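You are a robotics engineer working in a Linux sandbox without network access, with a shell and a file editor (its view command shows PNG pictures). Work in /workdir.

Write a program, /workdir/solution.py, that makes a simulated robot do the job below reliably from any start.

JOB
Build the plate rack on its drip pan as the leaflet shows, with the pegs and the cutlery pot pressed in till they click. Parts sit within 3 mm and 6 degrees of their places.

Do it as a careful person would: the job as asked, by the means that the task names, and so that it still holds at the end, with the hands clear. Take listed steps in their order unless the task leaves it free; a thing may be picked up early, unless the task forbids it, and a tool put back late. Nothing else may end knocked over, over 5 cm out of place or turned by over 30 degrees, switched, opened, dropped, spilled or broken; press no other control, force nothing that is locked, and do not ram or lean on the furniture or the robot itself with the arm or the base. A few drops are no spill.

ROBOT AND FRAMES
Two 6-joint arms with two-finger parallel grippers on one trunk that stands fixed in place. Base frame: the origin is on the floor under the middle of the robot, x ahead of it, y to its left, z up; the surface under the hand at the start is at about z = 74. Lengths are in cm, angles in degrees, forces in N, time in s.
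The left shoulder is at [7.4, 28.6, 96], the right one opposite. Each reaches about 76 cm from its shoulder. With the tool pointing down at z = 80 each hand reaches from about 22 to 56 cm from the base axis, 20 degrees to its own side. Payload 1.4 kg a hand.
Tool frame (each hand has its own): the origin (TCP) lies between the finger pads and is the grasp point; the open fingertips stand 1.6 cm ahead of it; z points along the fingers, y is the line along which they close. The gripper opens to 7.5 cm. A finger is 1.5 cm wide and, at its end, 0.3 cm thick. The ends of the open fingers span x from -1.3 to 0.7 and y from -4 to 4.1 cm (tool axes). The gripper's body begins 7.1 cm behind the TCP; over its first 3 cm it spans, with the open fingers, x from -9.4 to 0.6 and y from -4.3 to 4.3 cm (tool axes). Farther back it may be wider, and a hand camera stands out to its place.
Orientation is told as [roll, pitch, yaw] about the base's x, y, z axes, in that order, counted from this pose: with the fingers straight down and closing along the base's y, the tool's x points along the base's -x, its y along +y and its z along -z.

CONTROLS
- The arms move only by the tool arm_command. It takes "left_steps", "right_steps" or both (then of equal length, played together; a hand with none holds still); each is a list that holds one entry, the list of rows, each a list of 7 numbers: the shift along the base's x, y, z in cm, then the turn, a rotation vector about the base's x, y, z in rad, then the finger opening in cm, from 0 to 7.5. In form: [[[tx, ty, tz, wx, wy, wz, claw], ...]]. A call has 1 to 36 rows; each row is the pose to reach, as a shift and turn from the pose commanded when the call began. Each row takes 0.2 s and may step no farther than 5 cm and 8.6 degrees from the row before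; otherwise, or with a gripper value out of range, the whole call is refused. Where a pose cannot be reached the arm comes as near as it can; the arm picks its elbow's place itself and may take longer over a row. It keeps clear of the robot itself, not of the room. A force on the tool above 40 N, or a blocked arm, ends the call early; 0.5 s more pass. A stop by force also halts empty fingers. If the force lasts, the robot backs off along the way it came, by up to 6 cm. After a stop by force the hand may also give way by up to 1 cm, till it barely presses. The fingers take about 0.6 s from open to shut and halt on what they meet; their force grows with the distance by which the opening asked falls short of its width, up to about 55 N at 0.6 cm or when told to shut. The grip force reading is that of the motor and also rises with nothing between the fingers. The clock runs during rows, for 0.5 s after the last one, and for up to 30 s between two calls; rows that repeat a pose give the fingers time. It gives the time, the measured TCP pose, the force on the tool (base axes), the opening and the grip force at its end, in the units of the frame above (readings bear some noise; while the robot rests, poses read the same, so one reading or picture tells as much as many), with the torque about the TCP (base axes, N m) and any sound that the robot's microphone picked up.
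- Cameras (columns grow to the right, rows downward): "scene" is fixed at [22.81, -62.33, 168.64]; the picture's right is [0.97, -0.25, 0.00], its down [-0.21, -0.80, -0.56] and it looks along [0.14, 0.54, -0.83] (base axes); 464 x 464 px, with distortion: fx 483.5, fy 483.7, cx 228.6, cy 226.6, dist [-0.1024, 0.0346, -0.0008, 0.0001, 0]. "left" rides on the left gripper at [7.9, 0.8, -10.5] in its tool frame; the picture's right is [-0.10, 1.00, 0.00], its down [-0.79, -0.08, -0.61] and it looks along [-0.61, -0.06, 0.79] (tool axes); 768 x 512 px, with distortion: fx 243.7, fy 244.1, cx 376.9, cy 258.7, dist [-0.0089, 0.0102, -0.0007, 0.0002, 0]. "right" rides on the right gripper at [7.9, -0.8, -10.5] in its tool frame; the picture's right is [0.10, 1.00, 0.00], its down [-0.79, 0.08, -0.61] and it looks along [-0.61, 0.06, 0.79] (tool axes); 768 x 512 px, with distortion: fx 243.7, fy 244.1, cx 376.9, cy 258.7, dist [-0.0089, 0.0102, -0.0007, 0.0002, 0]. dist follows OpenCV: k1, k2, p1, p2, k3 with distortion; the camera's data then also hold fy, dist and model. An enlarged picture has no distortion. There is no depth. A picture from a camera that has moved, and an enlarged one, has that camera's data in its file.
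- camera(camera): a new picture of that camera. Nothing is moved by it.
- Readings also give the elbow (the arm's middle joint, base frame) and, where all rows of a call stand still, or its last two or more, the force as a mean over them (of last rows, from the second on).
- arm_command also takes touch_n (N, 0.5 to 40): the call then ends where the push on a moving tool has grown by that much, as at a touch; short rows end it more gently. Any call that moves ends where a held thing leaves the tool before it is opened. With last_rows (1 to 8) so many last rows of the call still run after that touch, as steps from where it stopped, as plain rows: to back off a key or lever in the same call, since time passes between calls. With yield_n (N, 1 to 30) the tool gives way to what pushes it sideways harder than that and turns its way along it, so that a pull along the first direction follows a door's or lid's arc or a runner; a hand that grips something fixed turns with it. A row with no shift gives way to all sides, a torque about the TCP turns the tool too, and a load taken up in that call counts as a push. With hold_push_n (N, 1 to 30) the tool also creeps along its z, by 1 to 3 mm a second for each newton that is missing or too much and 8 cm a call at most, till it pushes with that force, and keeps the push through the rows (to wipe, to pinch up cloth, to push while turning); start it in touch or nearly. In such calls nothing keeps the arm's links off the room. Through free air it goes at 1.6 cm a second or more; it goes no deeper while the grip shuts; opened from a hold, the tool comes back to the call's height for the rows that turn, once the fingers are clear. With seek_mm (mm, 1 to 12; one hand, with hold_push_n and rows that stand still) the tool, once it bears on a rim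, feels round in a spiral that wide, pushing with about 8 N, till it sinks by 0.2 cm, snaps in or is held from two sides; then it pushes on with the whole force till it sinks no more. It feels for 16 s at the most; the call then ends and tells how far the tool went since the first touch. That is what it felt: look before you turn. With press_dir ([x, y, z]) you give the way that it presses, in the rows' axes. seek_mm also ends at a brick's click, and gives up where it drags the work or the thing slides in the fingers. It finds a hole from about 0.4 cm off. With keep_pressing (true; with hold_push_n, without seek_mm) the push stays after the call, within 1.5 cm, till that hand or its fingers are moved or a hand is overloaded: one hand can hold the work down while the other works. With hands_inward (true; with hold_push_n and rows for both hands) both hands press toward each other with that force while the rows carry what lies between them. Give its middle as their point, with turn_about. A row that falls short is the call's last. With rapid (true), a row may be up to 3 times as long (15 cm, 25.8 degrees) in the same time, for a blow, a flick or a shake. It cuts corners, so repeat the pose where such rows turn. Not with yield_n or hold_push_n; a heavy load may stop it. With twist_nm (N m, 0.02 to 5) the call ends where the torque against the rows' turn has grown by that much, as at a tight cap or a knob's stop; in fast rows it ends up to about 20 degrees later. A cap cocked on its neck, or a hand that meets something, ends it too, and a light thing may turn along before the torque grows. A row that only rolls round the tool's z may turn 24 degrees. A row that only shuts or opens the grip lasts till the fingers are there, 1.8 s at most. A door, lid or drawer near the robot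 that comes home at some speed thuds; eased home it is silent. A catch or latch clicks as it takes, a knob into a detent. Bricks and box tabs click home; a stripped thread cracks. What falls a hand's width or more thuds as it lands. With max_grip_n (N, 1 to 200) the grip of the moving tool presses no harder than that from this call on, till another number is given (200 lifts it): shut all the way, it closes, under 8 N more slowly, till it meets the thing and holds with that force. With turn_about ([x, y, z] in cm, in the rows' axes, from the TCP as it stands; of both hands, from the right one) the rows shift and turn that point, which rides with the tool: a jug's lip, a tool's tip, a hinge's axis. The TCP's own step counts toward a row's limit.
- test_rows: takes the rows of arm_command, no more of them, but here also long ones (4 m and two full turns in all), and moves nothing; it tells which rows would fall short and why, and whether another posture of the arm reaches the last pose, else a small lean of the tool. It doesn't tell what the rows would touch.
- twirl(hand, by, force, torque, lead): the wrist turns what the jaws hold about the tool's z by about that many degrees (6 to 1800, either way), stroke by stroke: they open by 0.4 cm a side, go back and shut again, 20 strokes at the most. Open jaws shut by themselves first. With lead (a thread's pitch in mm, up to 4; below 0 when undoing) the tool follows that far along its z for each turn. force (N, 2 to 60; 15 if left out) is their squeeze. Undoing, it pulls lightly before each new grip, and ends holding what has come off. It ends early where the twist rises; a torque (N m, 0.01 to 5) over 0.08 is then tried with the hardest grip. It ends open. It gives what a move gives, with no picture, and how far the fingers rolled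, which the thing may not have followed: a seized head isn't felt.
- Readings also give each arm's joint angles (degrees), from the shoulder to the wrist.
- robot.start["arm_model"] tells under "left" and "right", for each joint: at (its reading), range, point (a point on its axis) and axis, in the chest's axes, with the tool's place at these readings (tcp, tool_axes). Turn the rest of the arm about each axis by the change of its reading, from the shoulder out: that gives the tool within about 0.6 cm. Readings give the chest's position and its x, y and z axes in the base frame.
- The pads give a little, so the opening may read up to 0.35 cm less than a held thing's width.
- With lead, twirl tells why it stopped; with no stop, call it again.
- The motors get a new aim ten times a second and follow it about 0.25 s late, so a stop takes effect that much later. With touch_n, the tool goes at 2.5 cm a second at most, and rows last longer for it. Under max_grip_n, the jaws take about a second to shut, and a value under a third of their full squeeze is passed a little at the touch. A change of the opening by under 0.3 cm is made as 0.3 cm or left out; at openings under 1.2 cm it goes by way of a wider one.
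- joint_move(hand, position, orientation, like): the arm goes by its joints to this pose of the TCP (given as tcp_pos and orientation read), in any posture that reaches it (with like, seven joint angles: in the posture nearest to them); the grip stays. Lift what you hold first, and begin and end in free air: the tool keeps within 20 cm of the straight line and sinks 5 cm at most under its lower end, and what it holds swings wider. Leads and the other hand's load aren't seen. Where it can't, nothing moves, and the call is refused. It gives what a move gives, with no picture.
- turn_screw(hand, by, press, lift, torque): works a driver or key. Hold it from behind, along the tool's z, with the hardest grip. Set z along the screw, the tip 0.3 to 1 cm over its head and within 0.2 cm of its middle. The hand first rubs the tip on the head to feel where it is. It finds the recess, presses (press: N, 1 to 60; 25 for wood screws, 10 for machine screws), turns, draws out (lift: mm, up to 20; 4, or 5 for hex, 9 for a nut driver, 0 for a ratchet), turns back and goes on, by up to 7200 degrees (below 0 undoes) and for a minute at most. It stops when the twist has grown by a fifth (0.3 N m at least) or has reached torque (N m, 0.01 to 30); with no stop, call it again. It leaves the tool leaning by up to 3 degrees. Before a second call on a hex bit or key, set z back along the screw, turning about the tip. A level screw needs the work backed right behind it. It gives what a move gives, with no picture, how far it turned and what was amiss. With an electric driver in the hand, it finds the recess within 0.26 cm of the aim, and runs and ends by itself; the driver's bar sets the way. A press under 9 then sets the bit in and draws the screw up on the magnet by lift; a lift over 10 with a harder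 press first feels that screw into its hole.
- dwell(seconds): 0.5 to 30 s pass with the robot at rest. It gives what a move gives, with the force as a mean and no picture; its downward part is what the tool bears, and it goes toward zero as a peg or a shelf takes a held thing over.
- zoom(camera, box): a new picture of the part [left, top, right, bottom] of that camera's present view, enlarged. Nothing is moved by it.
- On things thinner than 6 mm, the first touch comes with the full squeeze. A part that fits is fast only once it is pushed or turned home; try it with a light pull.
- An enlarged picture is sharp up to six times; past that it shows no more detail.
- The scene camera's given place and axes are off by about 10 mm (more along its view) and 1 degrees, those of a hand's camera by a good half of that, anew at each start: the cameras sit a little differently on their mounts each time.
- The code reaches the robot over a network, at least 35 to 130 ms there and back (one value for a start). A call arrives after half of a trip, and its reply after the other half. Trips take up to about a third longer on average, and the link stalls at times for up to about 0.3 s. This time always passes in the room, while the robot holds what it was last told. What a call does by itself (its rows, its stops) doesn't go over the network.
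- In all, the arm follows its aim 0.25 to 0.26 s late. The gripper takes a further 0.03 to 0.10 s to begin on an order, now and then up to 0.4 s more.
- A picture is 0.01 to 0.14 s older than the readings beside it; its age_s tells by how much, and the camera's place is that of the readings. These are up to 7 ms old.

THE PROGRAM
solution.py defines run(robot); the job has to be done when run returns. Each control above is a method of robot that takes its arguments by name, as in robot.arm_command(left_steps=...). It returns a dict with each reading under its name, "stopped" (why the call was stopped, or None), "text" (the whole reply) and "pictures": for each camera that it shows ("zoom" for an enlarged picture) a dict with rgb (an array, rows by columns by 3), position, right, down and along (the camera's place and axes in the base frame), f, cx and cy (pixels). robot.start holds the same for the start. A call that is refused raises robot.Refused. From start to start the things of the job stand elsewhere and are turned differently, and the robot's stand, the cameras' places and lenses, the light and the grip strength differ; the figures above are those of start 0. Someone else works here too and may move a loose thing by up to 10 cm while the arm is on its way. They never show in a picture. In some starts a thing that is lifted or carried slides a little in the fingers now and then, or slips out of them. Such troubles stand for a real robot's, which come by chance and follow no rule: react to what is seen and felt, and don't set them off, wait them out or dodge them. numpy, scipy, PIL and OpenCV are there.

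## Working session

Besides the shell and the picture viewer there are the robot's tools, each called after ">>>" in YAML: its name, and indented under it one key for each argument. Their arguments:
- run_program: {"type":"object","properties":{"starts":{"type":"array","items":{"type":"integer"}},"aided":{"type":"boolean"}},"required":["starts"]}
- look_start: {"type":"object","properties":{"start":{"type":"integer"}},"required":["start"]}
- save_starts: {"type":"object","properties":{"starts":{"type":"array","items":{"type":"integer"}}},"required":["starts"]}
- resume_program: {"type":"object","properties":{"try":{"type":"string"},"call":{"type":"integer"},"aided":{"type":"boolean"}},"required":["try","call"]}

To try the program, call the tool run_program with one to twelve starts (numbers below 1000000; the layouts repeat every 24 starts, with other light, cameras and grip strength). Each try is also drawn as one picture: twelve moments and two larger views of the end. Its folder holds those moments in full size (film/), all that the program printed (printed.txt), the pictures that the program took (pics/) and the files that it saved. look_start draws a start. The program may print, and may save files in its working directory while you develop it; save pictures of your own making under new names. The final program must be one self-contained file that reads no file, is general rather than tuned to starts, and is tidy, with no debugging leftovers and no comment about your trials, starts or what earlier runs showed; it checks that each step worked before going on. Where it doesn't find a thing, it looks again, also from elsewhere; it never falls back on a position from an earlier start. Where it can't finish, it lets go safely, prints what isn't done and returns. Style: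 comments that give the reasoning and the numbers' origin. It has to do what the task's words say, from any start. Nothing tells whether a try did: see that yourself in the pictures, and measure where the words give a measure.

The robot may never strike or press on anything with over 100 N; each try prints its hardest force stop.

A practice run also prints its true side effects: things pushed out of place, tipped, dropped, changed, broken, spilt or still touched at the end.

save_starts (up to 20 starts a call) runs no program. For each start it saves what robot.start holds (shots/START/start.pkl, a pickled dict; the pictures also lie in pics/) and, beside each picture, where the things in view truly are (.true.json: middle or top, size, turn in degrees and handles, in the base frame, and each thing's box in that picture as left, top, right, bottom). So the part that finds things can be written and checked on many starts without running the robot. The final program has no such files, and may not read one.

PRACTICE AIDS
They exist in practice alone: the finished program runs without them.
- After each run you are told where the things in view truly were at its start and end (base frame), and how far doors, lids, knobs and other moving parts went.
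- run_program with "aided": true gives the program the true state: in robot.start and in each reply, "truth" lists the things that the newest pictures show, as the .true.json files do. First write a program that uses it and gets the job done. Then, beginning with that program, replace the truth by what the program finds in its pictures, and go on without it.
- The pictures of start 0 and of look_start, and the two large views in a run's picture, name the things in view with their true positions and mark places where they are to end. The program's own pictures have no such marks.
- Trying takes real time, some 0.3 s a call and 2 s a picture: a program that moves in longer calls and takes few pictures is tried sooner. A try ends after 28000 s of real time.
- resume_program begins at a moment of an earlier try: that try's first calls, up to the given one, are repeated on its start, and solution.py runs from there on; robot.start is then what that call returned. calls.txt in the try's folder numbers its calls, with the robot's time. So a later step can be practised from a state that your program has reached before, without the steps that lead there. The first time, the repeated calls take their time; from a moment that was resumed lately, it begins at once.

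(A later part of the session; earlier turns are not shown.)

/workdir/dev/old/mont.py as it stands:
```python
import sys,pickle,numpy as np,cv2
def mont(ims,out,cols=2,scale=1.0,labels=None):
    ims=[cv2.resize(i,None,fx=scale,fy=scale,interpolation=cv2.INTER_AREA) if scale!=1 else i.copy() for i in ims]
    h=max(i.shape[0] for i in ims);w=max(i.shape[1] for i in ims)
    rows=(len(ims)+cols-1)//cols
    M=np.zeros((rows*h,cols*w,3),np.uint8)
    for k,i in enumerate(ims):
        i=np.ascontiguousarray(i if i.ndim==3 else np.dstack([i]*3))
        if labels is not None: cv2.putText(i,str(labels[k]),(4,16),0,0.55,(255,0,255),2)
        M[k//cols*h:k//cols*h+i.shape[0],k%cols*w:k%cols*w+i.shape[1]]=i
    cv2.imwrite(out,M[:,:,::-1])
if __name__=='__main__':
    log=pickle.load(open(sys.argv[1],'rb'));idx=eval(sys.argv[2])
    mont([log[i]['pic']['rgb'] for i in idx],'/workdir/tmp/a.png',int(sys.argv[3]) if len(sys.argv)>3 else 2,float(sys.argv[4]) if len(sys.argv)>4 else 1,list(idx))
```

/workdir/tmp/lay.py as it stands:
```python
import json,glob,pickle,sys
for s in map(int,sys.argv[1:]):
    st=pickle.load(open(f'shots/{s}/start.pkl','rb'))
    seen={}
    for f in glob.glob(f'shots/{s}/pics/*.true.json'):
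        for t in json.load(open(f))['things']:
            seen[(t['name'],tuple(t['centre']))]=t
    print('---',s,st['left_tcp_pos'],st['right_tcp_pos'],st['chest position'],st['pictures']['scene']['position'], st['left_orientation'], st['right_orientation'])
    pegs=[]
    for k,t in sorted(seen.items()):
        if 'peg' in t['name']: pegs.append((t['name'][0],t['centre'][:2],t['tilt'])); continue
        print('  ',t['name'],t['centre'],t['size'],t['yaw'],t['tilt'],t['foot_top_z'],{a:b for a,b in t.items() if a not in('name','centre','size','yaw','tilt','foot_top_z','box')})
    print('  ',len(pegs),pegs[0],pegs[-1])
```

```bash
cd /workdir && cat src/f_arm.py src/g_plan.py src/h_grasp.py
```

```text
# ---------------------------------------------------------------------------------------------
# One arm: its errors, its moves and its camera
# ---------------------------------------------------------------------------------------------

# The true pose differs from the read one by: joint offsets; a wobble of the joints that changes
# as they move; sag under weight; a step of the arm's base; and a step of the camera's mount.
# The priors are the task's figures, shared out as fits to pictures of the kit share them out.
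OFFSETS, WOBBLE, SAG, BASE, MOUNT = slice(0, 6), slice(6, 12), slice(12, 19), slice(19, 25), slice(25, 31)
WOBBLE_COV = np.diag(np.radians([0.08, 0.1, 0.1, 0.15, 0.15, 0.15]) ** 2)
ARM_PRIOR = block_diag(np.diag(np.radians([0.8, 0.8, 0.8, 1.8, 2.2, 2.8]) ** 2), WOBBLE_COV,
                       np.diag(np.radians([0.1, 0.15, 0.4, 0.8, 0.2, 0.2, 0.2]) ** 2),
                       spread(0.5, (0.8, 1.0, 0)), spread(0.6, 0.6))
FULL_OPEN = 7.5
# Parts of the camera's picture to enlarge. They leave out most of the black gripper, which
# would make the camera overexpose the rest.
WIDE, CLOSE = [84, 0, 684, 400], [168, 0, 600, 288]


class Failed(Exception):
    """A step did not work out; the job looks again and tries anew."""


class Arm:
    def __init__(self, robot, side, world):
        self.robot, self.side, self.world = robot, side, world
        self.linkage = Linkage(robot.start["arm_model"][side], np.array(robot.start["chest position"]))
        self.errors, self.slot, self.q = np.zeros(len(ARM_PRIOR)), None, None
        world.enter(self, ARM_PRIOR)
        self.take(robot.start)
        self.given_mount = inv(self.read) @ camera_pose(robot.start["pictures"][side])
        self.opening, self.heard = FULL_OPEN, ""

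    # -- From readings to true poses and back

    def sag_slopes(self, q):
        """Joint turns per sag number: four joints flex with their load, three lie on one side of their play."""
        torque = self.linkage.weight_torques(q)[..., None] * np.eye(6)
        return np.concatenate([torque[..., 1:5], np.tanh(torque[..., 3:] / 0.1)], -1)

    def joint_errors(self, q):
        return self.errors[OFFSETS] + self.errors[WOBBLE] + self.sag_slopes(q) @ self.errors[SAG]

    def amend(self, step):
        self.errors = self.errors + step
        self.stance = nudged(pose(self.linkage.base), self.errors[BASE]) @ pose(-self.linkage.base)
        self.true_q = self.q + self.joint_errors(self.q)
        self.tool = self.stance @ self.linkage.chain(self.true_q)[0]

    @property
    def mount(self):
        return nudged(self.given_mount, self.errors[MOUNT])

    @property
    def eye(self):
        return self.tool @ self.mount

    def tool_slopes(self):
        jacobian, out = self.linkage.jacobian(self.true_q), np.zeros((6, len(self.errors)))
        out[:, OFFSETS] = out[:, WOBBLE] = jacobian
        out[:, SAG], out[:, BASE] = jacobian @ self.sag_slopes(self.q), carried(self.tool[:3, 3] - self.linkage.base)
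        return out

    def mount_slopes(self):
        out = np.zeros((6, len(self.errors)))
        out[:, MOUNT] = in_axes(self.tool)
        return out

    def joints_for(self, tools):
        """The joint readings at which the tool truly has these poses."""
        q = self.linkage.joints(inv(self.stance) @ tools)
        return q - self.joint_errors(q - self.errors[OFFSETS])

    def tools_at(self, q):
        return self.stance @ self.linkage.chain(q + self.joint_errors(q))[0]

    def unsettle(self, keep, size=1.0):
        """Part of the wobble is drawn anew, `size` times as wide as in free air."""
        slot = self.slot[WOBBLE]
        self.world.remap(slot, self.world.wide(slot, keep * np.eye(6)), (1 - keep ** 2) * size ** 2 * WOBBLE_COV)
        self.errors[WOBBLE] *= keep
        self.amend(0)

    def take(self, reply):
        orientation = Rotation.from_euler("xyz", reply[self.side + "_orientation"], degrees=True).as_matrix()
        self.read = pose(reply[self.side + "_tcp_pos"], orientation @ FINGERS_DOWN)
        self.width = reply[self.side + "_grip_width"]
        self.force = np.array(reply.get(self.side + "_mean force") or reply[self.side + "_ft_force"], float)
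        before, self.q = self.q, self.linkage.joints(self.read)
        # The wobble is mostly new after the joints have turned by 20 degrees.
        self.unsettle(1.0 if before is None else 0.93 * math.exp(-norm(self.q - before) / 0.35))

    # -- Moves

    def send(self, steps, opening=None, **options):
        """Play steps from the commanded pose; returns why the robot stopped early, or None."""
        self.opening = float(np.clip(self.opening if opening is None else opening, 0, FULL_OPEN))
        rows = [[*map(float, step), self.opening] for step in steps]
        reply = self.robot.arm_command(**{self.side + "_steps": [rows]}, **options)
        self.take(reply)
        self.heard += reply["text"]
        return reply["stopped"]

    def follow(self, legs, pace=3.5):
        """Go along legs of joint readings at up to `pace` cm a row. The arm lags a quarter of a
        second and would cut corners, so each leg starts and ends slowly."""
        poses = []
        for leg in legs:
            tools = self.linkage.chain(leg)[0]
            steps = np.array([gap(b, a) for a, b in zip(tools, tools[1:])])
            run = np.r_[0, np.cumsum(np.maximum(norm(steps[:, :3]) / pace, norm(steps[:, 3:]) / 0.125))]
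            speeds = np.minimum(1, np.arange(1, math.ceil(run[-1]) + 3) * 0.4)
            at = np.cumsum(np.minimum(speeds, speeds[::-1]))
            poses.extend(self.linkage.chain(np.array([np.interp(at * run[-1] / at[-1], run, q) for q in leg.T]).T)[0])
        start = self.read
        for first in range(0, len(poses), 36):
            why = self.send([gap(tool, start) for tool in poses[first:first + 36]])
            start = poses[first:first + 36][-1]
            if why:
                raise Failed(f"the {self.side} arm {why}")

    def line(self, tool, pace=2.0):
        """Move the tool straight to a true pose."""
        step = gap(tool, self.tool)
        leg = self.joints_for(np.array([nudged(self.tool, step * part) for part in np.linspace(0, 1, 12)]))
        if self.linkage.slack(leg[-1]) < 0.5:
            raise Failed(f"the {self.side} arm is at the end of its reach")
        self.follow([leg], pace)

    def settle(self, tool, points, within, tries=6):
        """Friction leaves the joints short of their aim: ask again for what is missing, till the
        given points (tool frame) are within so many cm of their places."""
        for _ in range(tries):
            if norm(apply(tool, points) - apply(self.tool, points)).max() < within:
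                return
            missing = gap(self.linkage.chain(self.joints_for(tool))[0], self.read)
            if norm(missing[:3]) > 1.5 or norm(missing[3:]) > 0.08:
                self.line(tool)
            elif self.send([missing]):
                raise Failed(f"the {self.side} arm met something")

    def grip(self, opening, **options):
        self.send([np.zeros(6)], opening, **options)

    # -- The camera

    def picture(self, box):
        picture = next(iter(self.robot.zoom(camera=self.side, box=box)["pictures"].values()))
        self.q = self.linkage.joints(camera_pose(picture) @ inv(self.given_mount))  # finer than the readings
        self.amend(0)
        return View(picture, self.eye)


# ---------------------------------------------------------------------------------------------
# Keeping clear: the hand as balls, the room as boxes and rods
# ---------------------------------------------------------------------------------------------

FAR = 4.0  # cm of clearance beyond which more makes no difference


def balls_along(start, end, count):
    return np.linspace(start, end, count)


def hand_balls(opening):
    """Rows of x, y, z and radius in the tool's frame."""
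    finger = np.vstack([
        balls_along((0.45, 0.15, 1.4, 0.2), (0.2, 0.4, -1.5, 0.4), 5),
        balls_along((0.0, 0.6, -2.6, 0.6), (-0.6, 1.25, -5.8, 1.25), 3),
        balls_along((-0.4, 0.15, 1.4, 0.2), (-3.0, 0.4, -1.5, 0.45), 6),
        balls_along((-4.0, 0.6, -2.8, 0.65), (-8.4, 1.2, -6.0, 1.25), 4),
        [(-1.4, 0.4, -1.4, 0.45), (-2.0, 0.8, -3.4, 0.8), (-3.6, 1.25, -5.6, 1.25)]]) + [0, opening / 2, 0, 0]
    palm = [(x, y, -8.0, 1.35) for x in (-8.4, -5.8, -3.2, -0.7) for y in (-3.2, -1.1, 1.1, 3.2)]
    return np.vstack([finger, finger * [1, -1, 1, 1], palm,
                      balls_along((-4.4, 0, -11.5, 3.1), (-4.4, 0, -17.5, 3.3), 3),
                      balls_along((0.0, 0, -11.5, 1.1), (6.0, 0, -11.5, 1.1), 4), [(8.5, 0, -11.3, 2.4)]])


def shape_balls(shape):
    """Balls along each solid's longest axis, as thick as the solid."""
    balls = []
    for middle, half in zip(shape.middles, shape.halves):
        run = np.where(np.arange(3) == half.argmax(), half, 0)
        radius = np.sort(half)[1]
        run = run * (1 - 0.6 * radius / half.max())
        balls.append(balls_along((*(middle - run), radius), (*(middle + run), radius), int(2 * half.max() / max(radius, 0.6)) + 1))
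    return np.vstack(balls)


class Room:
    """A snapshot of what there is to run into."""

    def __init__(self, solids):
        self.solids = [(shape, inv(frame)) for shape, frame in solids]

    def distance(self, points):
        flat = points.reshape(-1, 3)
        out = flat[:, 2] - TABLE_Z
        for shape, back in self.solids:
            local = apply(back, flat)
            low, high = (shape.middles - shape.halves).min(0), (shape.middles + shape.halves).max(0)
            near = np.flatnonzero(((local > low - 2 * FAR) & (local < high + 2 * FAR)).all(1))
            off = np.abs(local[near, None] - shape.middles)
            off[:, shape.round, :2] = norm(off[:, shape.round, :2])[..., None] * [1, 0]
            off -= shape.halves
            out[near] = np.minimum(out[near], (norm(np.maximum(off, 0)) + np.minimum(off.max(-1), 0)).min(-1))
        return out.reshape(points.shape[:-1])

    def clearance(self, arm, tools, balls):
        """For each tool pose: how near the balls, the wrist's motors or the forearm come to anything."""
        _, joint, axis = arm.linkage.chain(arm.linkage.joints(tools))
        links = np.stack([joint[:, 4] + 7 * axis[:, 4], joint[:, 3], 0.8 * joint[:, 3] + 0.2 * joint[:, 2]], 1)
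        points = np.concatenate([balls[:, :3] @ tools[:, :3, :3].transpose(0, 2, 1) + tools[:, None, :3, 3], links], 1)
        return np.minimum(FAR, (self.distance(points) - np.r_[balls[:, 3], 4, 4, 4]).min(1))

    def route(self, arm, goal, balls):
        """Legs of joint readings from where the arm is to the goal: the shortest way, over a few
        poses above and inward of both ends, that keeps 2 cm clear once it has left the ends."""
        ends = np.array([arm.tool, goal])
        vias = [ends]
        for end in [*ends, nudged(arm.tool, gap(goal, arm.tool) / 2)]:
            inward = unit((arm.linkage.base - end[:3, 3]) * [1, 1, 0])
            vias.append([pose(up * UP + back * inward) @ end for up in (2, 4, 8, 13, 19) for back in (0, 6, 14)])
        vias.append([tool_pose(arm.linkage.base + yawed(way) @ [32, 0, 6], way, 25) for way in (-50, -25, 0, 25, 50)])
        tools = np.concatenate(vias)
        q, free = arm.joints_for(tools), self.clearance(arm, tools, balls)
        usable = (arm.linkage.slack(q) > 3) & (free > min(2.0, free[:2].min()))
        usable[:2] = True
        q, tools = q[usable], tools[usable]
        cost = norm(tools[:, None, :3, 3] - tools[:, :3, 3]) + 12 * norm(q[:, None] - q) + 6
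        checked = {}
        while True:
            lengths, before = dijkstra(cost, indices=0, return_predecessors=True)
            if np.isinf(lengths[1]):
                raise Failed(f"the {arm.side} arm finds no free way")
            hops, node = [], 1
            while node:
                hops, node = [(before[node], node)] + hops, before[node]
            for a, b in hops:
                if (a, b) not in checked:
                    checked[a, b] = leg = np.linspace(q[a], q[b], int(cost[a, b] / 1.5))
                    along = arm.tools_at(leg)
                    wanted = np.minimum(2.0, (free[:2] + 0.25 * norm(along[:, None, :3, 3] - ends[:, :3, 3])).min(1))
                    if (self.clearance(arm, along, balls) < wanted - 0.15).any():
                        cost[a, b] = np.inf
                        break
            else:
                return [checked[hop] for hop in hops]


# ---------------------------------------------------------------------------------------------
# Ways to hold the parts
# ---------------------------------------------------------------------------------------------

class Handling:
    """How a kind of part is held: its width between the fingers, the turns about its z that leave
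    it looking the same, how far it is lifted to come free, and grasps with their drawbacks."""

    def __init__(self, width, spare, spins, lift, grasps):
        self.width, self.opening, self.lift = width, min(FULL_OPEN, width + spare), lift
        self.spins = np.array([pose(rotation=yawed(spin)) for spin in spins])
        self.grasps, self.drawbacks = np.array([g for g, _ in grasps]), np.array([d for _, d in grasps])


def bar_grasps(offsets):
    """Across the bar, with the fingertips' lowest corner 4 mm above what it lies on."""
    return [(tool_pose([x, 0, 0.4 + 1.6 * math.cos(tilt) + 0.6 * abs(math.sin(tilt))], heading, lean),
             0.03 * abs(lean - 10) + 0.12 * abs(x))
            for heading in (0, 180) for x in offsets for lean in (-15, 0, 10, 20, 30, 40, 48)
            for tilt in [math.radians(lean)]]


def rod_grasps(heights, leans):
    return [(tool_pose([0, 0, z], 0, lean), 0.03 * abs(lean - 15) + 0.2 * k) for k, z in enumerate(heights) for lean in leans]


ROUND = range(0, 360, 12)
PEG_LEANS = (0, 15, 25, 35, 42, 49, 56)
HANDLING = {
    "foot": Handling(FOOT[1], 1.8, (0, 180), 3.0, bar_grasps((0, -2, 2, -4, 4))),
    "plain rail": Handling(RAIL[1], 1.8, (0, 180), 3.0, bar_grasps((0, -2, 2, -4, 4, -6, 6))),
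    "green rail": Handling(RAIL[1], 1.8, (0,), 3.0, bar_grasps((0, -2, 2, -4, 4, -6, 6))),
    "long peg": Handling(2 * PEG_RADIUS, 1.9, ROUND, 3.0, rod_grasps(PEG_HEIGHT["long peg"] - np.array([1.5, 3.0]), PEG_LEANS)),
    "short peg": Handling(2 * CAP_RADIUS, 1.7, ROUND, 3.0, rod_grasps([PEG_HEIGHT["short peg"] - CAP_HEIGHT / 2], PEG_LEANS)),
    "pot": Handling(2 * POT_RADIUS, 1.6, ROUND, 3.5, rod_grasps((4.5, 6.0, 3.0), (50, 54, 58))),
}


def stances(arm, room, kind, frame, grasps=None):
    """For each grasp of a part at this pose: the cost of the best spin (inf if none will do) and that spin."""
    how = HANDLING[kind]
    grasps = how.grasps if grasps is None else grasps
    tools = frame @ how.spins @ grasps[:, None]
    heights = np.array([pose(up * UP) for up in (0, how.lift / 2, how.lift)])[:, None, None]
    q = arm.joints_for(heights @ tools)
    slack, free = arm.linkage.slack(q).min(0), np.full(tools.shape[:2], -1.0)
    within = slack > 3
    if within.any():
        free[within] = room.clearance(arm, (heights @ tools)[:, within].reshape(-1, 4, 4),
                                      hand_balls(how.opening)).reshape(3, -1).min(0)
    cost = 6 / np.maximum(slack, 1) + 0.25 / np.maximum(free, 0.1) + 0.3 * norm(q[0, ..., 4:])
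    cost[free < 0.2] = np.inf
    return cost.min(1), how.spins[cost.argmin(1)]
```

```bash
cd /workdir && cat src/j_job.py dev/exp_build1.py dev/harness.py dev/dbg.py dev/lib.py
```

```text
# ---------------------------------------------------------------------------------------------
# The job
# ---------------------------------------------------------------------------------------------

LEAFLET = Shape(plain=[((-30, 5, 16), (54, 10, 34))])
CHEST = Shape(plain=[((0, 0, 84.5), (28, 90, 11))])
SLIDE = spread((0.6, 0.05, 0.6), (0.5, 5, 0.5))
SHOVE = spread((1.2, 1.2, 0.05), (0.3, 0.3, 5))


class Job:
    def __init__(self, robot):
        self.world = World()
        self.arms = self.left, self.right = [Arm(robot, side, self.world) for side in ("left", "right")]
        self.pan = self.stand = None

    def room(self, *without):
        solids = [(thing.shape, thing.frame) for thing in self.world.things if not thing.holder and thing not in without]
        if self.stand:
            solids.append((LEAFLET, self.stand.frame @ pose((0, 20, 0), turn([-0.38, 0, 0]))))
        return Room(solids + [(CHEST, pose())])

    def held(self, arm):
        return next((thing for thing in self.world.things if thing.holder is arm), None)

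    def travel(self, arm, goal):
        balls, load = hand_balls(max(arm.width, arm.opening)), self.held(arm)
        if load:
            own = shape_balls(load.shape)
            balls = np.r_[balls, np.c_[apply(load.frame, own[:, :3]), own[:, 3]]]
        arm.follow(self.room().route(arm, goal, balls))

    def park(self, arm):
        way = math.copysign(55, arm.linkage.base[1])
        goal = tool_pose(arm.linkage.base + yawed(way) @ [27, 0, 3], way, 10)
        if norm(gap(goal, arm.tool)) > 5:
            self.travel(arm, goal)

    def look(self, arm, box, watch=None, fingers=False):
        watch, view = watch or {}, arm.picture(box)
        if fingers:
            self.world.see_fingers(arm, view)
        view.cover_gripper(arm.mount, arm.width, 0.2)
        load = self.held(arm)
        if load:
            self.world.loosen([load], spread(0.015, 0.1))
        order = sorted(self.world.things, key=lambda thing: (thing.kind not in ("pan", "stand"), thing is load))
        seen = [thing for thing in order if self.world.see(thing, arm, view, watch.get(thing))]
        view.eye = arm.eye
        self.view = view
        return seen

    def choose(self, thing, target):
        best = (np.inf,)
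        how = HANDLING[thing.kind]
        for arm in self.arms:
            room = self.room(thing)
            there, spins = stances(arm, room, thing.kind, thing.frame)
            here, end_spins = stances(arm, room, thing.kind, target)
            cost = there + here + how.drawbacks
            k = cost.argmin()
            if cost[k] < best[0]:
                best = (cost[k], arm, spins[k] @ how.grasps[k], end_spins[k] @ inv(spins[k]))
        if np.isinf(best[0]):
            raise Failed(f"no grasp serves for the {thing.kind}")
        return best[1:]

    def pick(self, arm, thing, grasp):
        how = HANDLING[thing.kind]
        self.park(self.right if arm is self.left else self.left)
        arm.opening = how.opening
        self.travel(arm, raised(thing.frame @ grasp, how.lift))
        if thing not in self.look(arm, WIDE, {thing: SHOVE}):
            raise Failed(f"the {thing.kind} is not where it was")
        arm.settle(raised(thing.frame @ grasp, how.lift), [(0, 0, 0)], 0.3)
        arm.line(thing.frame @ grasp)
        if thing not in self.look(arm, CLOSE, {thing: SHOVE}):
            raise Failed(f"the {thing.kind} is not between the fingers")
        arm.settle(thing.frame @ grasp, [(0, 0, 0)], 0.12, 3)
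        arm.grip(0)
        if abs(arm.width - how.width + 0.15) > 0.45:
            raise Failed(f"the fingers missed the {thing.kind}")
        self.world.hand_over(thing, arm)
        self.world.loosen([thing], in_axes(grasp) @ spread((0.08, 0.3, 0.08), (2, 0.7, 2)) @ in_axes(grasp).T)
        arm.line(raised(arm.tool, how.lift))
        if thing not in self.look(arm, CLOSE, {thing: in_axes(grasp) @ SLIDE @ in_axes(grasp).T}):
            raise Failed(f"the {thing.kind} is not in the hand")

    def line_up(self, arm, thing, goal, points, within):
        slide = in_axes(inv(thing.frame)) @ SLIDE @ in_axes(inv(thing.frame)).T
        for _ in range(6):
            if thing not in self.look(arm, WIDE if "peg" not in thing.kind else CLOSE, {thing: slide}):
                raise Failed(f"the {thing.kind} is not in the hand")
            if norm(apply(goal(), points) - apply(thing.pose, points)).max() < within:
                return
            arm.settle(goal() @ inv(thing.frame), apply(thing.frame, points), 0.6 * within)

    def let_go(self, arm, thing):
        how = HANDLING[thing.kind]
        self.world.hand_over(thing, None)
        arm.grip(how.opening)
        self.world.loosen([thing], spread(0.12, 1))
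        arm.unsettle(0, 1.5)
        arm.line(raised(arm.tool, how.lift))
import sys; sys.path.insert(0,'/workdir/dev')
from harness import *
import lib
def run(robot):
    install();robot=Tap(robot)
    try: main(robot)
    except Exception: both(traceback.format_exc()[-900:])
    finish()
def main(robot):
    job=Job(robot);w=job.world;L,R=job.arms
    for k,T,tilt in truth_things(robot.start['truth']):
        t=w.enter(Thing(k,T),spread((.4,.4,.02),(.02,.02,1.5)) if k in('pan','stand') else spread(.5,(6,6,2)))
        if k=='pan': job.pan=t
        if k=='stand': job.stand=t
    pan=job.pan;p=pan.frame[:3,3]
    for arm,other in((R,L),(L,R)):
        job.park(other)
        for i,(h,l,d,z) in enumerate(((0,25,16,98),(40,15,8,94),(-40,35,14,92),(0,45,14,90))):
            tgt=p if arm is L else (p+job.stand.frame[:3,3])/2
            way=yaw_of(tgt-arm.linkage.base)+h
            T=tool_pose([*(tgt-yawed(way)@[d*.5,0,0])[:2],z+(4 if arm is R else 0)],way,l)
            if arm.linkage.slack(arm.joints_for(T))<5: continue
            job.travel(arm,T);job.look(arm,WIDE,fingers=i<2)
    def err(t,goal): return deg(gap(t.pose,goal))
    def descend(arm,t,goal,steps,tag):
        for d in steps:
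            a=arm.read;why=arm.send([[0,0,-d,0,0,0]]*3)
            say(f'  [{robot.n}] {tag} down {d} err',err(t,goal()),'F',arm.force.round(1))
            if why or 'click' in arm.heard or arm.force[2]>30: break
    feet=sorted([t for t in w.things if t.kind=='foot'],key=lambda t:t.frame[1,3])
    rails=sorted([t for t in w.things if t.kind=='plain rail'],key=lambda t:t.frame[1,3])+[t for t in w.things if t.kind=='green rail']
    plan=[(feet[0],pose((12,0,PAN_FLOOR),yawed(90)),.9),(feet[1],pose((-12,0,PAN_FLOOR),yawed(90)),.9)]+[(r,pose((0,y,PAN_FLOOR+FOOT[2])),2.0) for r,y in zip(rails,(6.8,0,-6.8))]
    for t,local,h in plan:
        arm,grasp,spin=job.choose(t,pan.frame@local);goal=lambda:pan.frame@local@spin
        say('==',t.kind,arm.side,grasp[:3,3],grasp[:3,2])
        job.pick(arm,t,grasp);say('  inhand',deg(gap(inv(t.frame),grasp)),arm.width)
        pts=[(x,0,0) for x in((-8,8) if t.kind=='foot' else(-12,12))]
        job.travel(arm,raised(goal(),3.5)@inv(t.frame))
        job.look(arm,WIDE);arm.line(raised(goal(),h)@inv(t.frame))
        job.line_up(arm,t,lambda:raised(goal(),h),pts,.1);say('  lined',err(t,goal()))
        descend(arm,t,goal,[.3]*3+[.2] if h<1 else [.3,.3,.5,.5,.4,.2],'')
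        job.look(arm,WIDE);say('  seated',err(t,goal()))
        job.let_go(arm,t);job.look(arm,WIDE);both(t.kind,'left',err(t,goal()),robot.t)
    slots=list(STAND_SLOTS)
    for slot,rail,x in((4,0,-7.5),(5,0,-2.5),(6,0,2.5),(8,2,-7.5)):
        kind,(sx,sy)=STAND_SLOTS[slot];slots.remove(STAND_SLOTS[slot]);job.stand.shape=stand_shape(slots)
        t=w.spawn(kind,job.stand,pose((sx,sy,COLLAR_TOP)),spread(.04,1));rail=rails[rail]
        x*=np.sign(rail.frame[:3,0]@pan.frame[:3,0]);local=pose((x,0,RAIL[2]))
        arm,grasp,spin=job.choose(t,rail.frame@local);goal=lambda:aligned(rail.frame@local,2,UP)@spin
        say('==',t.kind,arm.side,grasp[:3,3],grasp[:3,2])
        job.pick(arm,t,grasp);say('  inhand',deg(gap(inv(t.frame),grasp)),arm.width)
        job.look(arm,[300,60,480,180])
        job.travel(arm,raised(goal(),3.5)@inv(t.frame))
        job.look(arm,WIDE);arm.line(raised(goal(),1.7)@inv(t.frame))
        job.line_up(arm,t,lambda:raised(goal(),1.7),[(0,0,-TENON)],.06);say('  lined',err(t,goal()))
        arm.heard='';descend(arm,t,goal,[.3]*14,'')
        arm.unsettle(0,4);job.look(arm,CLOSE);say('  seated',err(t,goal()))
        while arm.force[2]>4: arm.send([[0,0,.3,0,0,0]]*3)
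        job.let_go(arm,t);job.look(arm,CLOSE);both(t.kind,'left',err(t,goal()),robot.t,'click' in arm.heard)
from dbg import *
import os,re,copy,traceback,builtins
LOG=open('log.txt','w');CALLS=[]
def say(*a): print(*a,file=LOG,flush=True)
def both(*a): say(*a);print(*a,flush=True)
class Tap:
    def __init__(s,r): s.r=r;s.start=r.start;s.Refused=r.Refused;s.n=0;s.truth=r.start.get('truth');s.t=0
    def __getattr__(s,name):
        def call(**k):
            out=getattr(s.r,name)(**k);s.n+=1;s.truth=out.get('truth') or s.truth;s.t=out.get('t',s.t)
            CALLS.append((name,k,{a:b for a,b in out.items() if a!='pictures'}))
            for p in (out.get('pictures') or {}).values(): s.pic=p
            snd=[l for l in out['text'].split('\n') if re.search('sound|heard|click|thud',l)]
            if out.get('stopped') or snd: say(f'  [{s.n}] STOP/SOUND',out.get('stopped'),snd)
            return out
        return call
def snapshot(job):
    memo={id(a.robot):None for a in job.arms};memo.update({id(s):s for s in SHAPES.values()})
    return copy.deepcopy(job.world,memo)
def install():
    os.makedirs('look',exist_ok=True);look=Job.look;see=World.see;line=[]
    def see2(self,thing,arm,view,astray=None):
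        before=inv(arm.eye)@thing.pose;ok=see(self,thing,arm,view,astray);f=thing.last_fit
        if f: line.append(f'{thing.kind[:2]}{"*" if thing.holder else ""}{"+" if ok else "-"}{f.support*100:.0f}/{f.marks*100:.0f}:{norm(f.step[:3]):.2f}')
        return ok
    def look2(self,arm,*a,**k):
        del line[:];pre=snapshot(self);out=look(self,arm,*a,**k);n=arm.robot.n
        say(f'  [{n}] look {arm.side[0]}',' '.join(line))
        cv2.imwrite(f'look/{n:04d}.jpg',draw(self.world,self.view)[:,:,::-1],[1,88])
        pic=dict(arm.robot.pic);pic['rgb']=cv2.imencode('.jpg',pic['rgb'],[1,96])[1]
        pickle.dump(dict(pre=pre,post=snapshot(self),pic=pic,side=arm.side),open(f'look/{n:04d}.pkl','wb'))
        return out
    Job.look=look2;World.see=see2
def finish(): pickle.dump(CALLS,open('calls.pkl','wb'))
from lib import *
def draw(world,view,things=None):
    im=view.rgb.copy()
    for t in things or world.things:
        rows=world.outline(view,t.shape,t)(t.pose)
        for p in view.project(apply(t.pose,rows[:,:3])): cv2.circle(im,tuple(int(x) for x in np.round(p*4)),3,(255,0,0) if t.holder else (0,0,255),-1,cv2.LINE_AA,2)
    return im
def truth_things(truth):
    out=[];pegs=[]
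    for t in truth:
        n=t['name'];c=np.array(t['centre']);k={'drip pan':'pan','rack foot':'foot'}.get(n,n)
        if 'peg' in k: pegs.append((k,c,t['yaw']));continue
        h={'pan':.7,'foot':1.85}.get(k,.9)
        out.append((k,pose(c-[0,0,h],yawed(t['yaw']+(90 if k=='foot' else 0))),t['tilt']))
    L=np.array([c for k,c,_ in pegs if k=='long peg'])
    if len(L)==8:
        u=np.linalg.svd(L[:,:2]-L[:,:2].mean(0))[2][0];u=u*-np.sign(u[1]);R=yawed(yaw_of(u))
        out.append(('stand',pose(np.r_[L[:,:2].mean(0),74]-R@[0,9.375,0],R),0))
    return out
def deg(s): return s*[1,1,1,57.3,57.3,57.3]
import glob,sys,pickle,time,json
sys.path.insert(0,'/workdir/dev')
from mont import mont
for _f in sorted(glob.glob('/workdir/src/[a-z]_*.py')):
    exec(compile(open(_f).read(),_f,'exec'),globals())
np.set_printoptions(precision=2,suppress=True,linewidth=170)
```

View /workdir/start0/pics/000_scene.png

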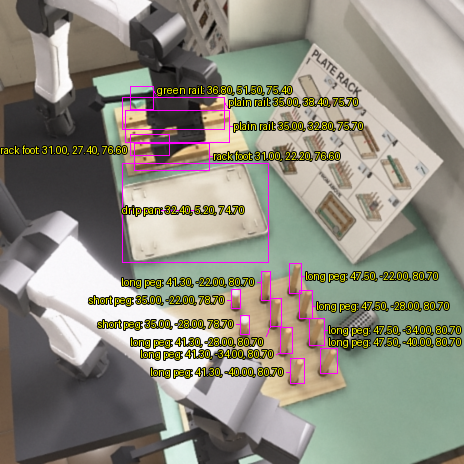

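```bash
cd /workdir && cat dev/mont.py dev/calls.py && ls runs runs/010_start1 && cat runs/010_start1/log.txt | tail -120 | cut -c1-200; ls shots; python tmp/lay.py | head -80
```

```text
import sys,pickle,numpy as np,cv2,glob
def mont(ims,out,cols=2,scale=1.0,labels=None):
    ims=[cv2.resize(i,None,fx=scale,fy=scale,interpolation=cv2.INTER_AREA) if scale!=1 else i.copy() for i in ims]
    h=max(i.shape[0] for i in ims);w=max(i.shape[1] for i in ims)
    rows=(len(ims)+cols-1)//cols
    M=np.zeros((rows*h,cols*w,3),np.uint8)
    for k,i in enumerate(ims):
        i=np.ascontiguousarray(i if i.ndim==3 else np.dstack([i]*3))
        if labels is not None: cv2.putText(i,str(labels[k]),(4,16),0,0.55,(255,0,255),2)
        M[k//cols*h:k//cols*h+i.shape[0],k%cols*w:k%cols*w+i.shape[1]]=i
    cv2.imwrite(out,M[:,:,::-1])
if __name__=='__main__':
    # mont.py cols scale run:n,n,n run:n ...
    ims=[];lab=[]
    for a in sys.argv[3:]:
        r,ns=a.split(':');d=glob.glob(f'/workdir/runs/*{r}')[-1]
        for n in ns.split(','): ims.append(cv2.imread(f'{d}/look/{int(n):04d}.jpg')[:,:,::-1]);lab.append(f'{r}:{n}')
    mont(ims,'/workdir/tmp/a.png',int(sys.argv[1]),float(sys.argv[2]),lab)
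from dbg import *
ST=pickle.load(open('/workdir/shots/1/start.pkl','rb'))
LK={s:Linkage(ST['arm_model'][s],np.array([0,0,96.])) for s in('left','right')}
def rp(r,s): return pose(r[s+'_tcp_pos'],Rotation.from_euler('xyz',r[s+'_orientation'],degrees=True).as_matrix()@FINGERS_DOWN)
def trace(run,start):
    C=pickle.load(open(run+'/calls.pkl','rb'));aim={s:rp(start,s) for s in LK};out=[]
    for n,(name,k,r) in enumerate(C,1):
        if name!='arm_command': continue
        s='left' if 'left_steps' in k else 'right';rows=k[s+'_steps'][0];aim[s]=nudged(aim[s],np.array(rows[-1][:6]))
        if r['stopped']: aim[s]=rp(r,s)
        q=LK[s].joints(rp(r,s));F=np.r_[r.get(s+'_mean force') or r[s+'_ft_force'],np.array(r[s+'_torque'])*100]
        out.append(dict(n=n,s=s,q=q,qc=LK[s].joints(aim[s]),F=F,tau=LK[s].jacobian(q).T@F/100,rows=len(rows),r=r))
    return out
runs:
002_start1
003_start0
004_start0
005_start1
005_start5
006_start0
006_start1
006_start2
006_start4
006_start8
006_start9
007_start8
008_start8
009_start4
010_start1
011_start1

runs/010_start1:
calls.pkl
calls.txt
film
film.png
log.txt
look
pics
printed.txt
solution.py
  [182] look l pa+76/76:0.02 st+70/70:0.01 pl+84/88:0.01 pl*+83/85:0.02
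  [189] look l pa+77/77:0.02 st+72/72:0.05 pl+84/89:0.01 pl*+84/85:0.01
  [196] look l pa+76/76:0.03 st+70/70:0.06 pl+85/89:0.02 pl*+83/85:0.01
  lined [ 0.01  0.01  1.97 -0.14  0.04  0.06]
  [200]  down 0.3 err [ 0.04 -0.03  1.73 -0.13 -0.16 -0.02] F [-0.4  0.7  0.4]
  [201]  down 0.3 err [ 0.04 -0.02  1.4  -0.04 -0.15 -0.02] F [ 0.3 -0.1  0.1]
  [202]  down 0.5 err [ 0.06 -0.01  0.97 -0.04 -0.15 -0.03] F [ 0.  -0.2  0.7]
  [203]  down 0.5 err [ 0.04 -0.    0.54 -0.04 -0.15 -0.03] F [-0.5  0.4  0.3]
  [204]  down 0.4 err [ 0.04  0.01  0.26 -0.04 -0.15 -0.04] F [-0.2  0.   4.3]
  [205]  down 0.2 err [ 0.02  0.01  0.24 -0.04 -0.15 -0.04] F [0.1 0.  7. ]
  [206] look l pa+73/73:0.09 st+67/67:0.02 pl+86/88:0.02 pl*+85/84:0.01
  seated [ 0.    0.1   0.3   0.03 -0.29  0.03]
  [209] look l pa+78/78:0.05 st+72/72:0.01 fo+87/87:0.01 pl+86/90:0.03 pl+86/88:0.02
plain rail left [ 0.    0.12  0.29  0.26 -0.4   0.01] 213.3
== green rail left [0.   0.   2.08] [ 0.17  0.   -0.98]
  [211] look l gr+83/85:0.11
  [213] look l gr+85/83:0.06
  [218] look l gr*+85/83:0.06
  inhand [ 0.09 -0.03  0.01  0.42  0.13  0.15] 2.73
  [220] look l pa+83/83:0.06 st+74/63:0.10 fo+71/71:0.02 pl+85/83:0.04 pl+85/88:0.04 gr*+84/84:0.10
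  [222] look l pa+75/75:0.04 st+70/61:0.11 fo+68/68:0.05 pl+85/86:0.02 pl+84/88:0.02 gr*+84/84:0.04
  [228] look l pa+75/75:0.03 st+70/64:0.05 fo+67/67:0.03 pl+85/85:0.02 pl+84/89:0.02 gr*+85/84:0.02
  [235] look l pa+73/73:0.03 st+71/63:0.04 fo+69/69:0.03 pl+84/84:0.03 pl+85/89:0.01 gr*+85/84:0.01
  [237] look l pa+72/72:0.01 st+70/62:0.02 fo+68/68:0.02 pl+84/84:0.01 pl+84/89:0.00 gr*+85/84:0.01
  [240] look l pa+79/79:0.01 st+71/65:0.06 fo+64/64:0.02 pl+85/85:0.01 pl+85/89:0.01 gr*+85/84:0.00
  [247] look l pa+79/79:0.01 st+70/63:0.04 fo+68/68:0.01 pl+85/86:0.01 pl+85/89:0.00 gr*+85/84:0.00
  lined [ 0.01 -0.    1.97  0.01 -0.09  0.1 ]
  [253]  down 0.3 err [ 0.07 -0.03  1.83  0.   -0.19  0.22] F [-0.5  0.1  0.1]
  [254]  down 0.3 err [ 0.07 -0.08  1.5   0.09 -0.08  0.3 ] F [-0.3  0.6  0.4]
  [255]  down 0.5 err [ 0.07 -0.03  1.06 -0.01 -0.19  0.31] F [-0.1  0.2  0.7]
  [256]  down 0.5 err [ 0.07 -0.08  0.55 -0.01 -0.19  0.21] F [0.  0.3 0.5]
  [257]  down 0.4 err [ 0.08 -0.01  0.26  0.09 -0.18  0.31] F [-0.3 -0.3  6.2]
  [258]  down 0.2 err [ 0.04 -0.04  0.19  0.18 -0.08  0.29] F [-2.8  2.6 13.7]
  [259] look l pa+75/75:0.00 st+73/66:0.24 pl+86/87:0.07 pl+84/87:0.03 gr*+85/83:0.00
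  seated [ 0.03  0.04  0.27  0.08 -0.23  0.3 ]
  [262] look l pa+79/79:0.10 st+70/67:0.08 fo+74/74:0.02 pl+85/84:0.00 pl+85/89:0.01 gr+86/86:0.03
green rail left [ 0.02  0.06  0.29  0.23 -0.26  0.27] 265.7
== long peg left [0.  0.  8.9] [ 0.38  0.43 -0.82]
  [264] look l st+61/49:0.11 lo+64/39:0.03
  [267] look l st+57/46:0.14 lo+68/40:0.04
  [273] look l st+59/44:0.07 lo*+70/61:0.18
  inhand [-0.05 -0.05 -0.12 -0.13 -0.22 -0.1 ] 1.14
  [274] look l st+57/45:0.03 lo*+64/54:0.04
  [276] look l pa+66/66:0.07 st+64/58:0.06 fo+76/76:0.02 pl+83/82:0.04 pl+83/84:0.02 lo*+76/63:0.01
  [278] look l pa+67/67:0.11 st+68/52:0.04 pl+82/83:0.04 pl+85/85:0.01 lo*+78/64:0.02
  [285] look l pa+65/65:0.03 st+70/55:0.05 pl+83/83:0.03 pl+84/85:0.01 lo*+77/62:0.01
  [292] look l pa+63/63:0.03 st+70/56:0.04 pl+82/84:0.03 pl+83/84:0.02 lo*+78/65:0.01
  [299] look l pa+66/66:0.06 st+69/56:0.03 pl+81/82:0.03 pl+84/85:0.02 lo*+79/65:0.01
  [306] look l pa+64/64:0.06 st+69/56:0.06 pl+82/84:0.01 pl+84/84:0.01 lo*+79/67:0.01
  [313] look l pa+65/65:0.05 st+69/57:0.04 pl+83/84:0.03 pl+84/85:0.02 lo*+79/66:0.01
  lined [ 0.07 -0.07  1.76  0.05 -0.12 -0.15]
  [320]  down 0.3 err [ 0.02 -0.02  1.6   0.08 -0.03 -0.15] F [-0.1  0.4  1. ]
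  [321]  down 0.3 err [ 0.02 -0.03  1.25  0.1   0.07 -0.16] F [0.2 0.  0.9]
  [322]  down 0.3 err [ 0.03  0.01  1.14  0.1   0.08 -0.06] F [-1.8  0.4  5.5]
  [323]  down 0.3 err [ 0.04 -0.03  0.85  0.08 -0.02 -0.16] F [-1.8  0.8  6.2]
  [324]  down 0.3 err [ 0.11  0.02  0.56 -0.01 -0.3  -0.07] F [-2.1  0.2  7.6]
  [325]  down 0.3 err [ 0.46 -0.16  0.48 -0.2  -0.97 -0.17] F [-2.   0.7  9.1]
  [326]  down 0.3 err [ 0.99 -0.17  0.4  -0.41 -1.73 -0.08] F [-1.6  0.3 10.3]
  [327]  down 0.3 err [ 1.4  -0.29  0.34 -0.71 -2.48 -0.04] F [-2.5  0.  12.2]
  [328]  down 0.3 err [ 1.72 -0.53  0.3  -0.95 -3.34 -0.15] F [-2.3  0.6 13.1]
  [329]  down 0.3 err [ 2.28 -0.6   0.25 -1.25 -4.39 -0.06] F [-2.5  0.2 14.7]
  [330]  down 0.3 err [ 2.58 -0.85  0.19 -1.49 -4.94 -0.32] F [-3.2  0.5 15.6]
  [331]  down 0.3 err [ 2.94 -0.92  0.14 -1.73 -5.81 -0.33] F [-2.8  0.4 16.2]
  [332]  down 0.3 err [ 3.46 -1.05  0.07 -1.94 -6.57 -0.23] F [-2.8 -0.  17. ]
  [333]  down 0.3 err [ 3.91 -1.16 -0.02 -2.16 -7.34 -0.24] F [-3.1  0.5 17.3]
  [334] look l st+67/43:0.63 pl-46/26:0.14 lo*-32/9:0.09
  seated [ 4.12 -1.25  0.4  -2.49 -7.94 -0.18]
  [340] look l pa+59/59:0.03 st+70/56:0.03 pl+80/75:0.04 pl+84/85:0.04 lo-36/18:0.42
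long peg left [ 3.8  -1.15  0.51 -2.23 -7.08 -0.21] 339.3 False
== long peg right [0.  0.  8.9] [-0.18  0.55 -0.82]
  [343] look r pa+48/48:0.09 st+59/45:0.12 fo+53/53:0.04 pl+70/65:0.08 lo-16/26:0.23 lo+70/45:0.08
  [346] look r pa+68/68:0.03 st+57/41:0.05 pl+76/76:0.02 lo+69/37:0.05
  [350] look r pa+71/71:0.09 st+60/42:0.04 fo+47/47:0.08 pl+67/46:0.04 lo*+69/56:0.19
  inhand [ 0.04 -0.12 -0.18  0.93  0.82  0.25] 1.15
  [351] look r st+54/43:0.02 lo*+68/57:0.01
  [353] look r pa+49/49:0.31 fo+64/64:0.12 pl+63/53:0.07 pl+75/68:0.05 gr+72/65:0.03 lo+59/63:0.64 lo*+67/53:0.02
  [355] look r pa+59/59:0.18 fo+63/63:0.09 pl+65/59:0.05 pl+77/73:0.01 gr+76/76:0.01 lo-41/41:0.30 lo*+58/34:0.02
  [357] look r pa+58/58:0.11 fo+67/67:0.08 pl+65/58:0.09 pl+77/73:0.02 gr+76/76:0.02 lo-5/0:0.14 lo*+62/40:0.01
  [364] look r pa+57/57:0.02 fo+67/67:0.06 pl+66/56:0.09 pl+79/73:0.03 gr+75/75:0.01 lo-37/37:0.42 lo*+63/43:0.01
  [366] look r pa+58/58:0.05 fo+65/65:0.07 pl+66/59:0.08 pl+79/74:0.03 gr+76/76:0.01 lo-12/4:0.11 lo*+64/44:0.02
  [373] look r pa+54/54:0.10 fo+67/67:0.08 pl+68/62:0.08 pl+79/74:0.01 gr+76/76:0.01 lo+52/56:0.24 lo*+67/48:0.02
  [380] look r pa+48/48:0.15 fo+73/73:0.09 pl+66/58:0.08 pl+77/72:0.02 gr+78/78:0.02 lo+39/44:0.21 lo*+61/40:0.01
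  lined [ 0.04  0.    1.7   0.1  -0.12  0.07]
  [387]  down 0.3 err [ 0.04 -0.    1.52  0.11 -0.12  0.07] F [-1.3 -1.1 -0.3]
  [388]  down 0.3 err [ 0.18  0.13  1.48  0.32 -0.36  0.02] F [-1.9 -2.2  0.8]
  [389]  down 0.3 err [ 0.16  0.14  1.36  0.33 -0.36  0.12] F [2.  2.  6.6]
  [390]  down 0.3 err [ 0.33  0.39  1.34  0.79 -0.76  0.07] F [2.2 2.4 7.2]
  [391]  down 0.3 err [ 0.67  0.72  1.28  1.51 -1.31  0.12] F [0.8 1.5 8.8]
  [392]  down 0.3 err [ 0.75  1.    1.26  1.94 -1.59  0.23] F [0.6 1.  9.5]
  [393]  down 0.3 err [ 0.91  1.08  1.25  2.19 -1.75  0.23] F [-0.3 -0.2  9.8]
  [394]  down 0.3 err [ 1.2   1.47  1.22  3.12 -2.53  0.22] F [ 0.8  0.5 10.8]
  [395]  down 0.3 err [ 1.37  1.73  1.19  3.59 -2.92  0.26] F [ 0.2  0.1 11.7]
  [396]  down 0.3 err [ 1.59  2.01  1.13  4.18 -3.29  0.37] F [-1.9 -1.6 11.6]
  [397]  down 0.3 err [ 1.78  2.3   1.12  4.73 -3.74  0.31] F [-1.4 -1.1 12.9]
  [398]  down 0.3 err [ 2.11  2.69  1.07  5.5  -4.4   0.39] F [-2.  -1.8 12.8]
  [399]  down 0.3 err [ 2.3   3.02  1.05  6.05 -4.83  0.43] F [-0.3 -0.3 12.7]
  [400]  down 0.3 err [ 2.52  3.35  0.99  6.78 -5.37  0.47] F [ 0.1  0.5 13.5]
  [401] look r pa+34/34:0.37 fo+69/69:0.22 pl+57/49:0.14 pl+77/67:0.02 lo-32/47:0.05 lo*-31/19:0.07
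  seated [ 2.46  3.6   1.56  7.05 -5.97  0.43]
  [409] look r pa+59/59:0.19 fo+71/71:0.10 pl+69/63:0.13 pl+78/72:0.02 gr+76/76:0.01 lo-10/10:0.07 lo-12/23:0.12
long peg left [ 2.13  2.78  1.38  5.32 -4.43  0.31] 411.1 False
== long peg right [0.  0.  8.9] [-0.04  0.42 -0.91]
  [411] look r pa+73/73:0.18 st+61/46:0.02 fo+55/55:0.05 pl+69/69:0.03 lo+65/39:0.06
  [414] look r st+61/47:0.06 lo+67/46:0.06
  [418] look r st+60/46:0.07 lo*+71/66:0.10
  inhand [-0.05  0.06 -0.08  0.13 -0.2  -0.2 ] 1.15
  [419] look r st+49/47:0.01 lo*+72/66:0.03
  [421] look r pa+42/42:0.11 st+52/52:0.05 fo+70/70:0.05 pl+71/65:0.05 pl+74/69:0.02 gr+74/68:0.02 lo-4/4:0.02 lo-14/25:0.09 lo*+67/54:0.06
  [423] look r pa+53/53:0.11 fo+70/70:0.08 pl+69/62:0.09 pl+78/75:0.05 gr+81/81:0.02 lo-5/5:0.02 lo-12/19:0.38 lo*-52/26:0.04
Traceback (most recent call last):
  File "solution.py", line 6, in run
    try: main(robot)
         ~~~~^^^^^^^
  File "solution.py", line 55, in main
    job.line_up(arm,t,lambda:raised(goal(),1.7),[(0,0,-TENON)],.06);say('  lined',err(t,goal()))
    ~~~~~~~~~~~^^^^^^^^^^^^^^^^^^^^^^^^^^^^^^^^^^^^^^^^^^^^^^^^^^^^
  File "/workdir/src/j_job.py", line 95, in line_up
    raise Failed(f"the {thing.kind} is not in the hand")
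lib.Failed: the long peg is not in the hand

0
1
10
11
2
3
4
5
6
7
8
9
```

```bash
cd /workdir && python dev/mont.py 2 0.8 010_start1:274,351,313,334 && python - <<'E'
import cv2
print(cv2.imread('/workdir/tmp/a.png').shape)
E
```

```text
(820, 1228, 3)
```

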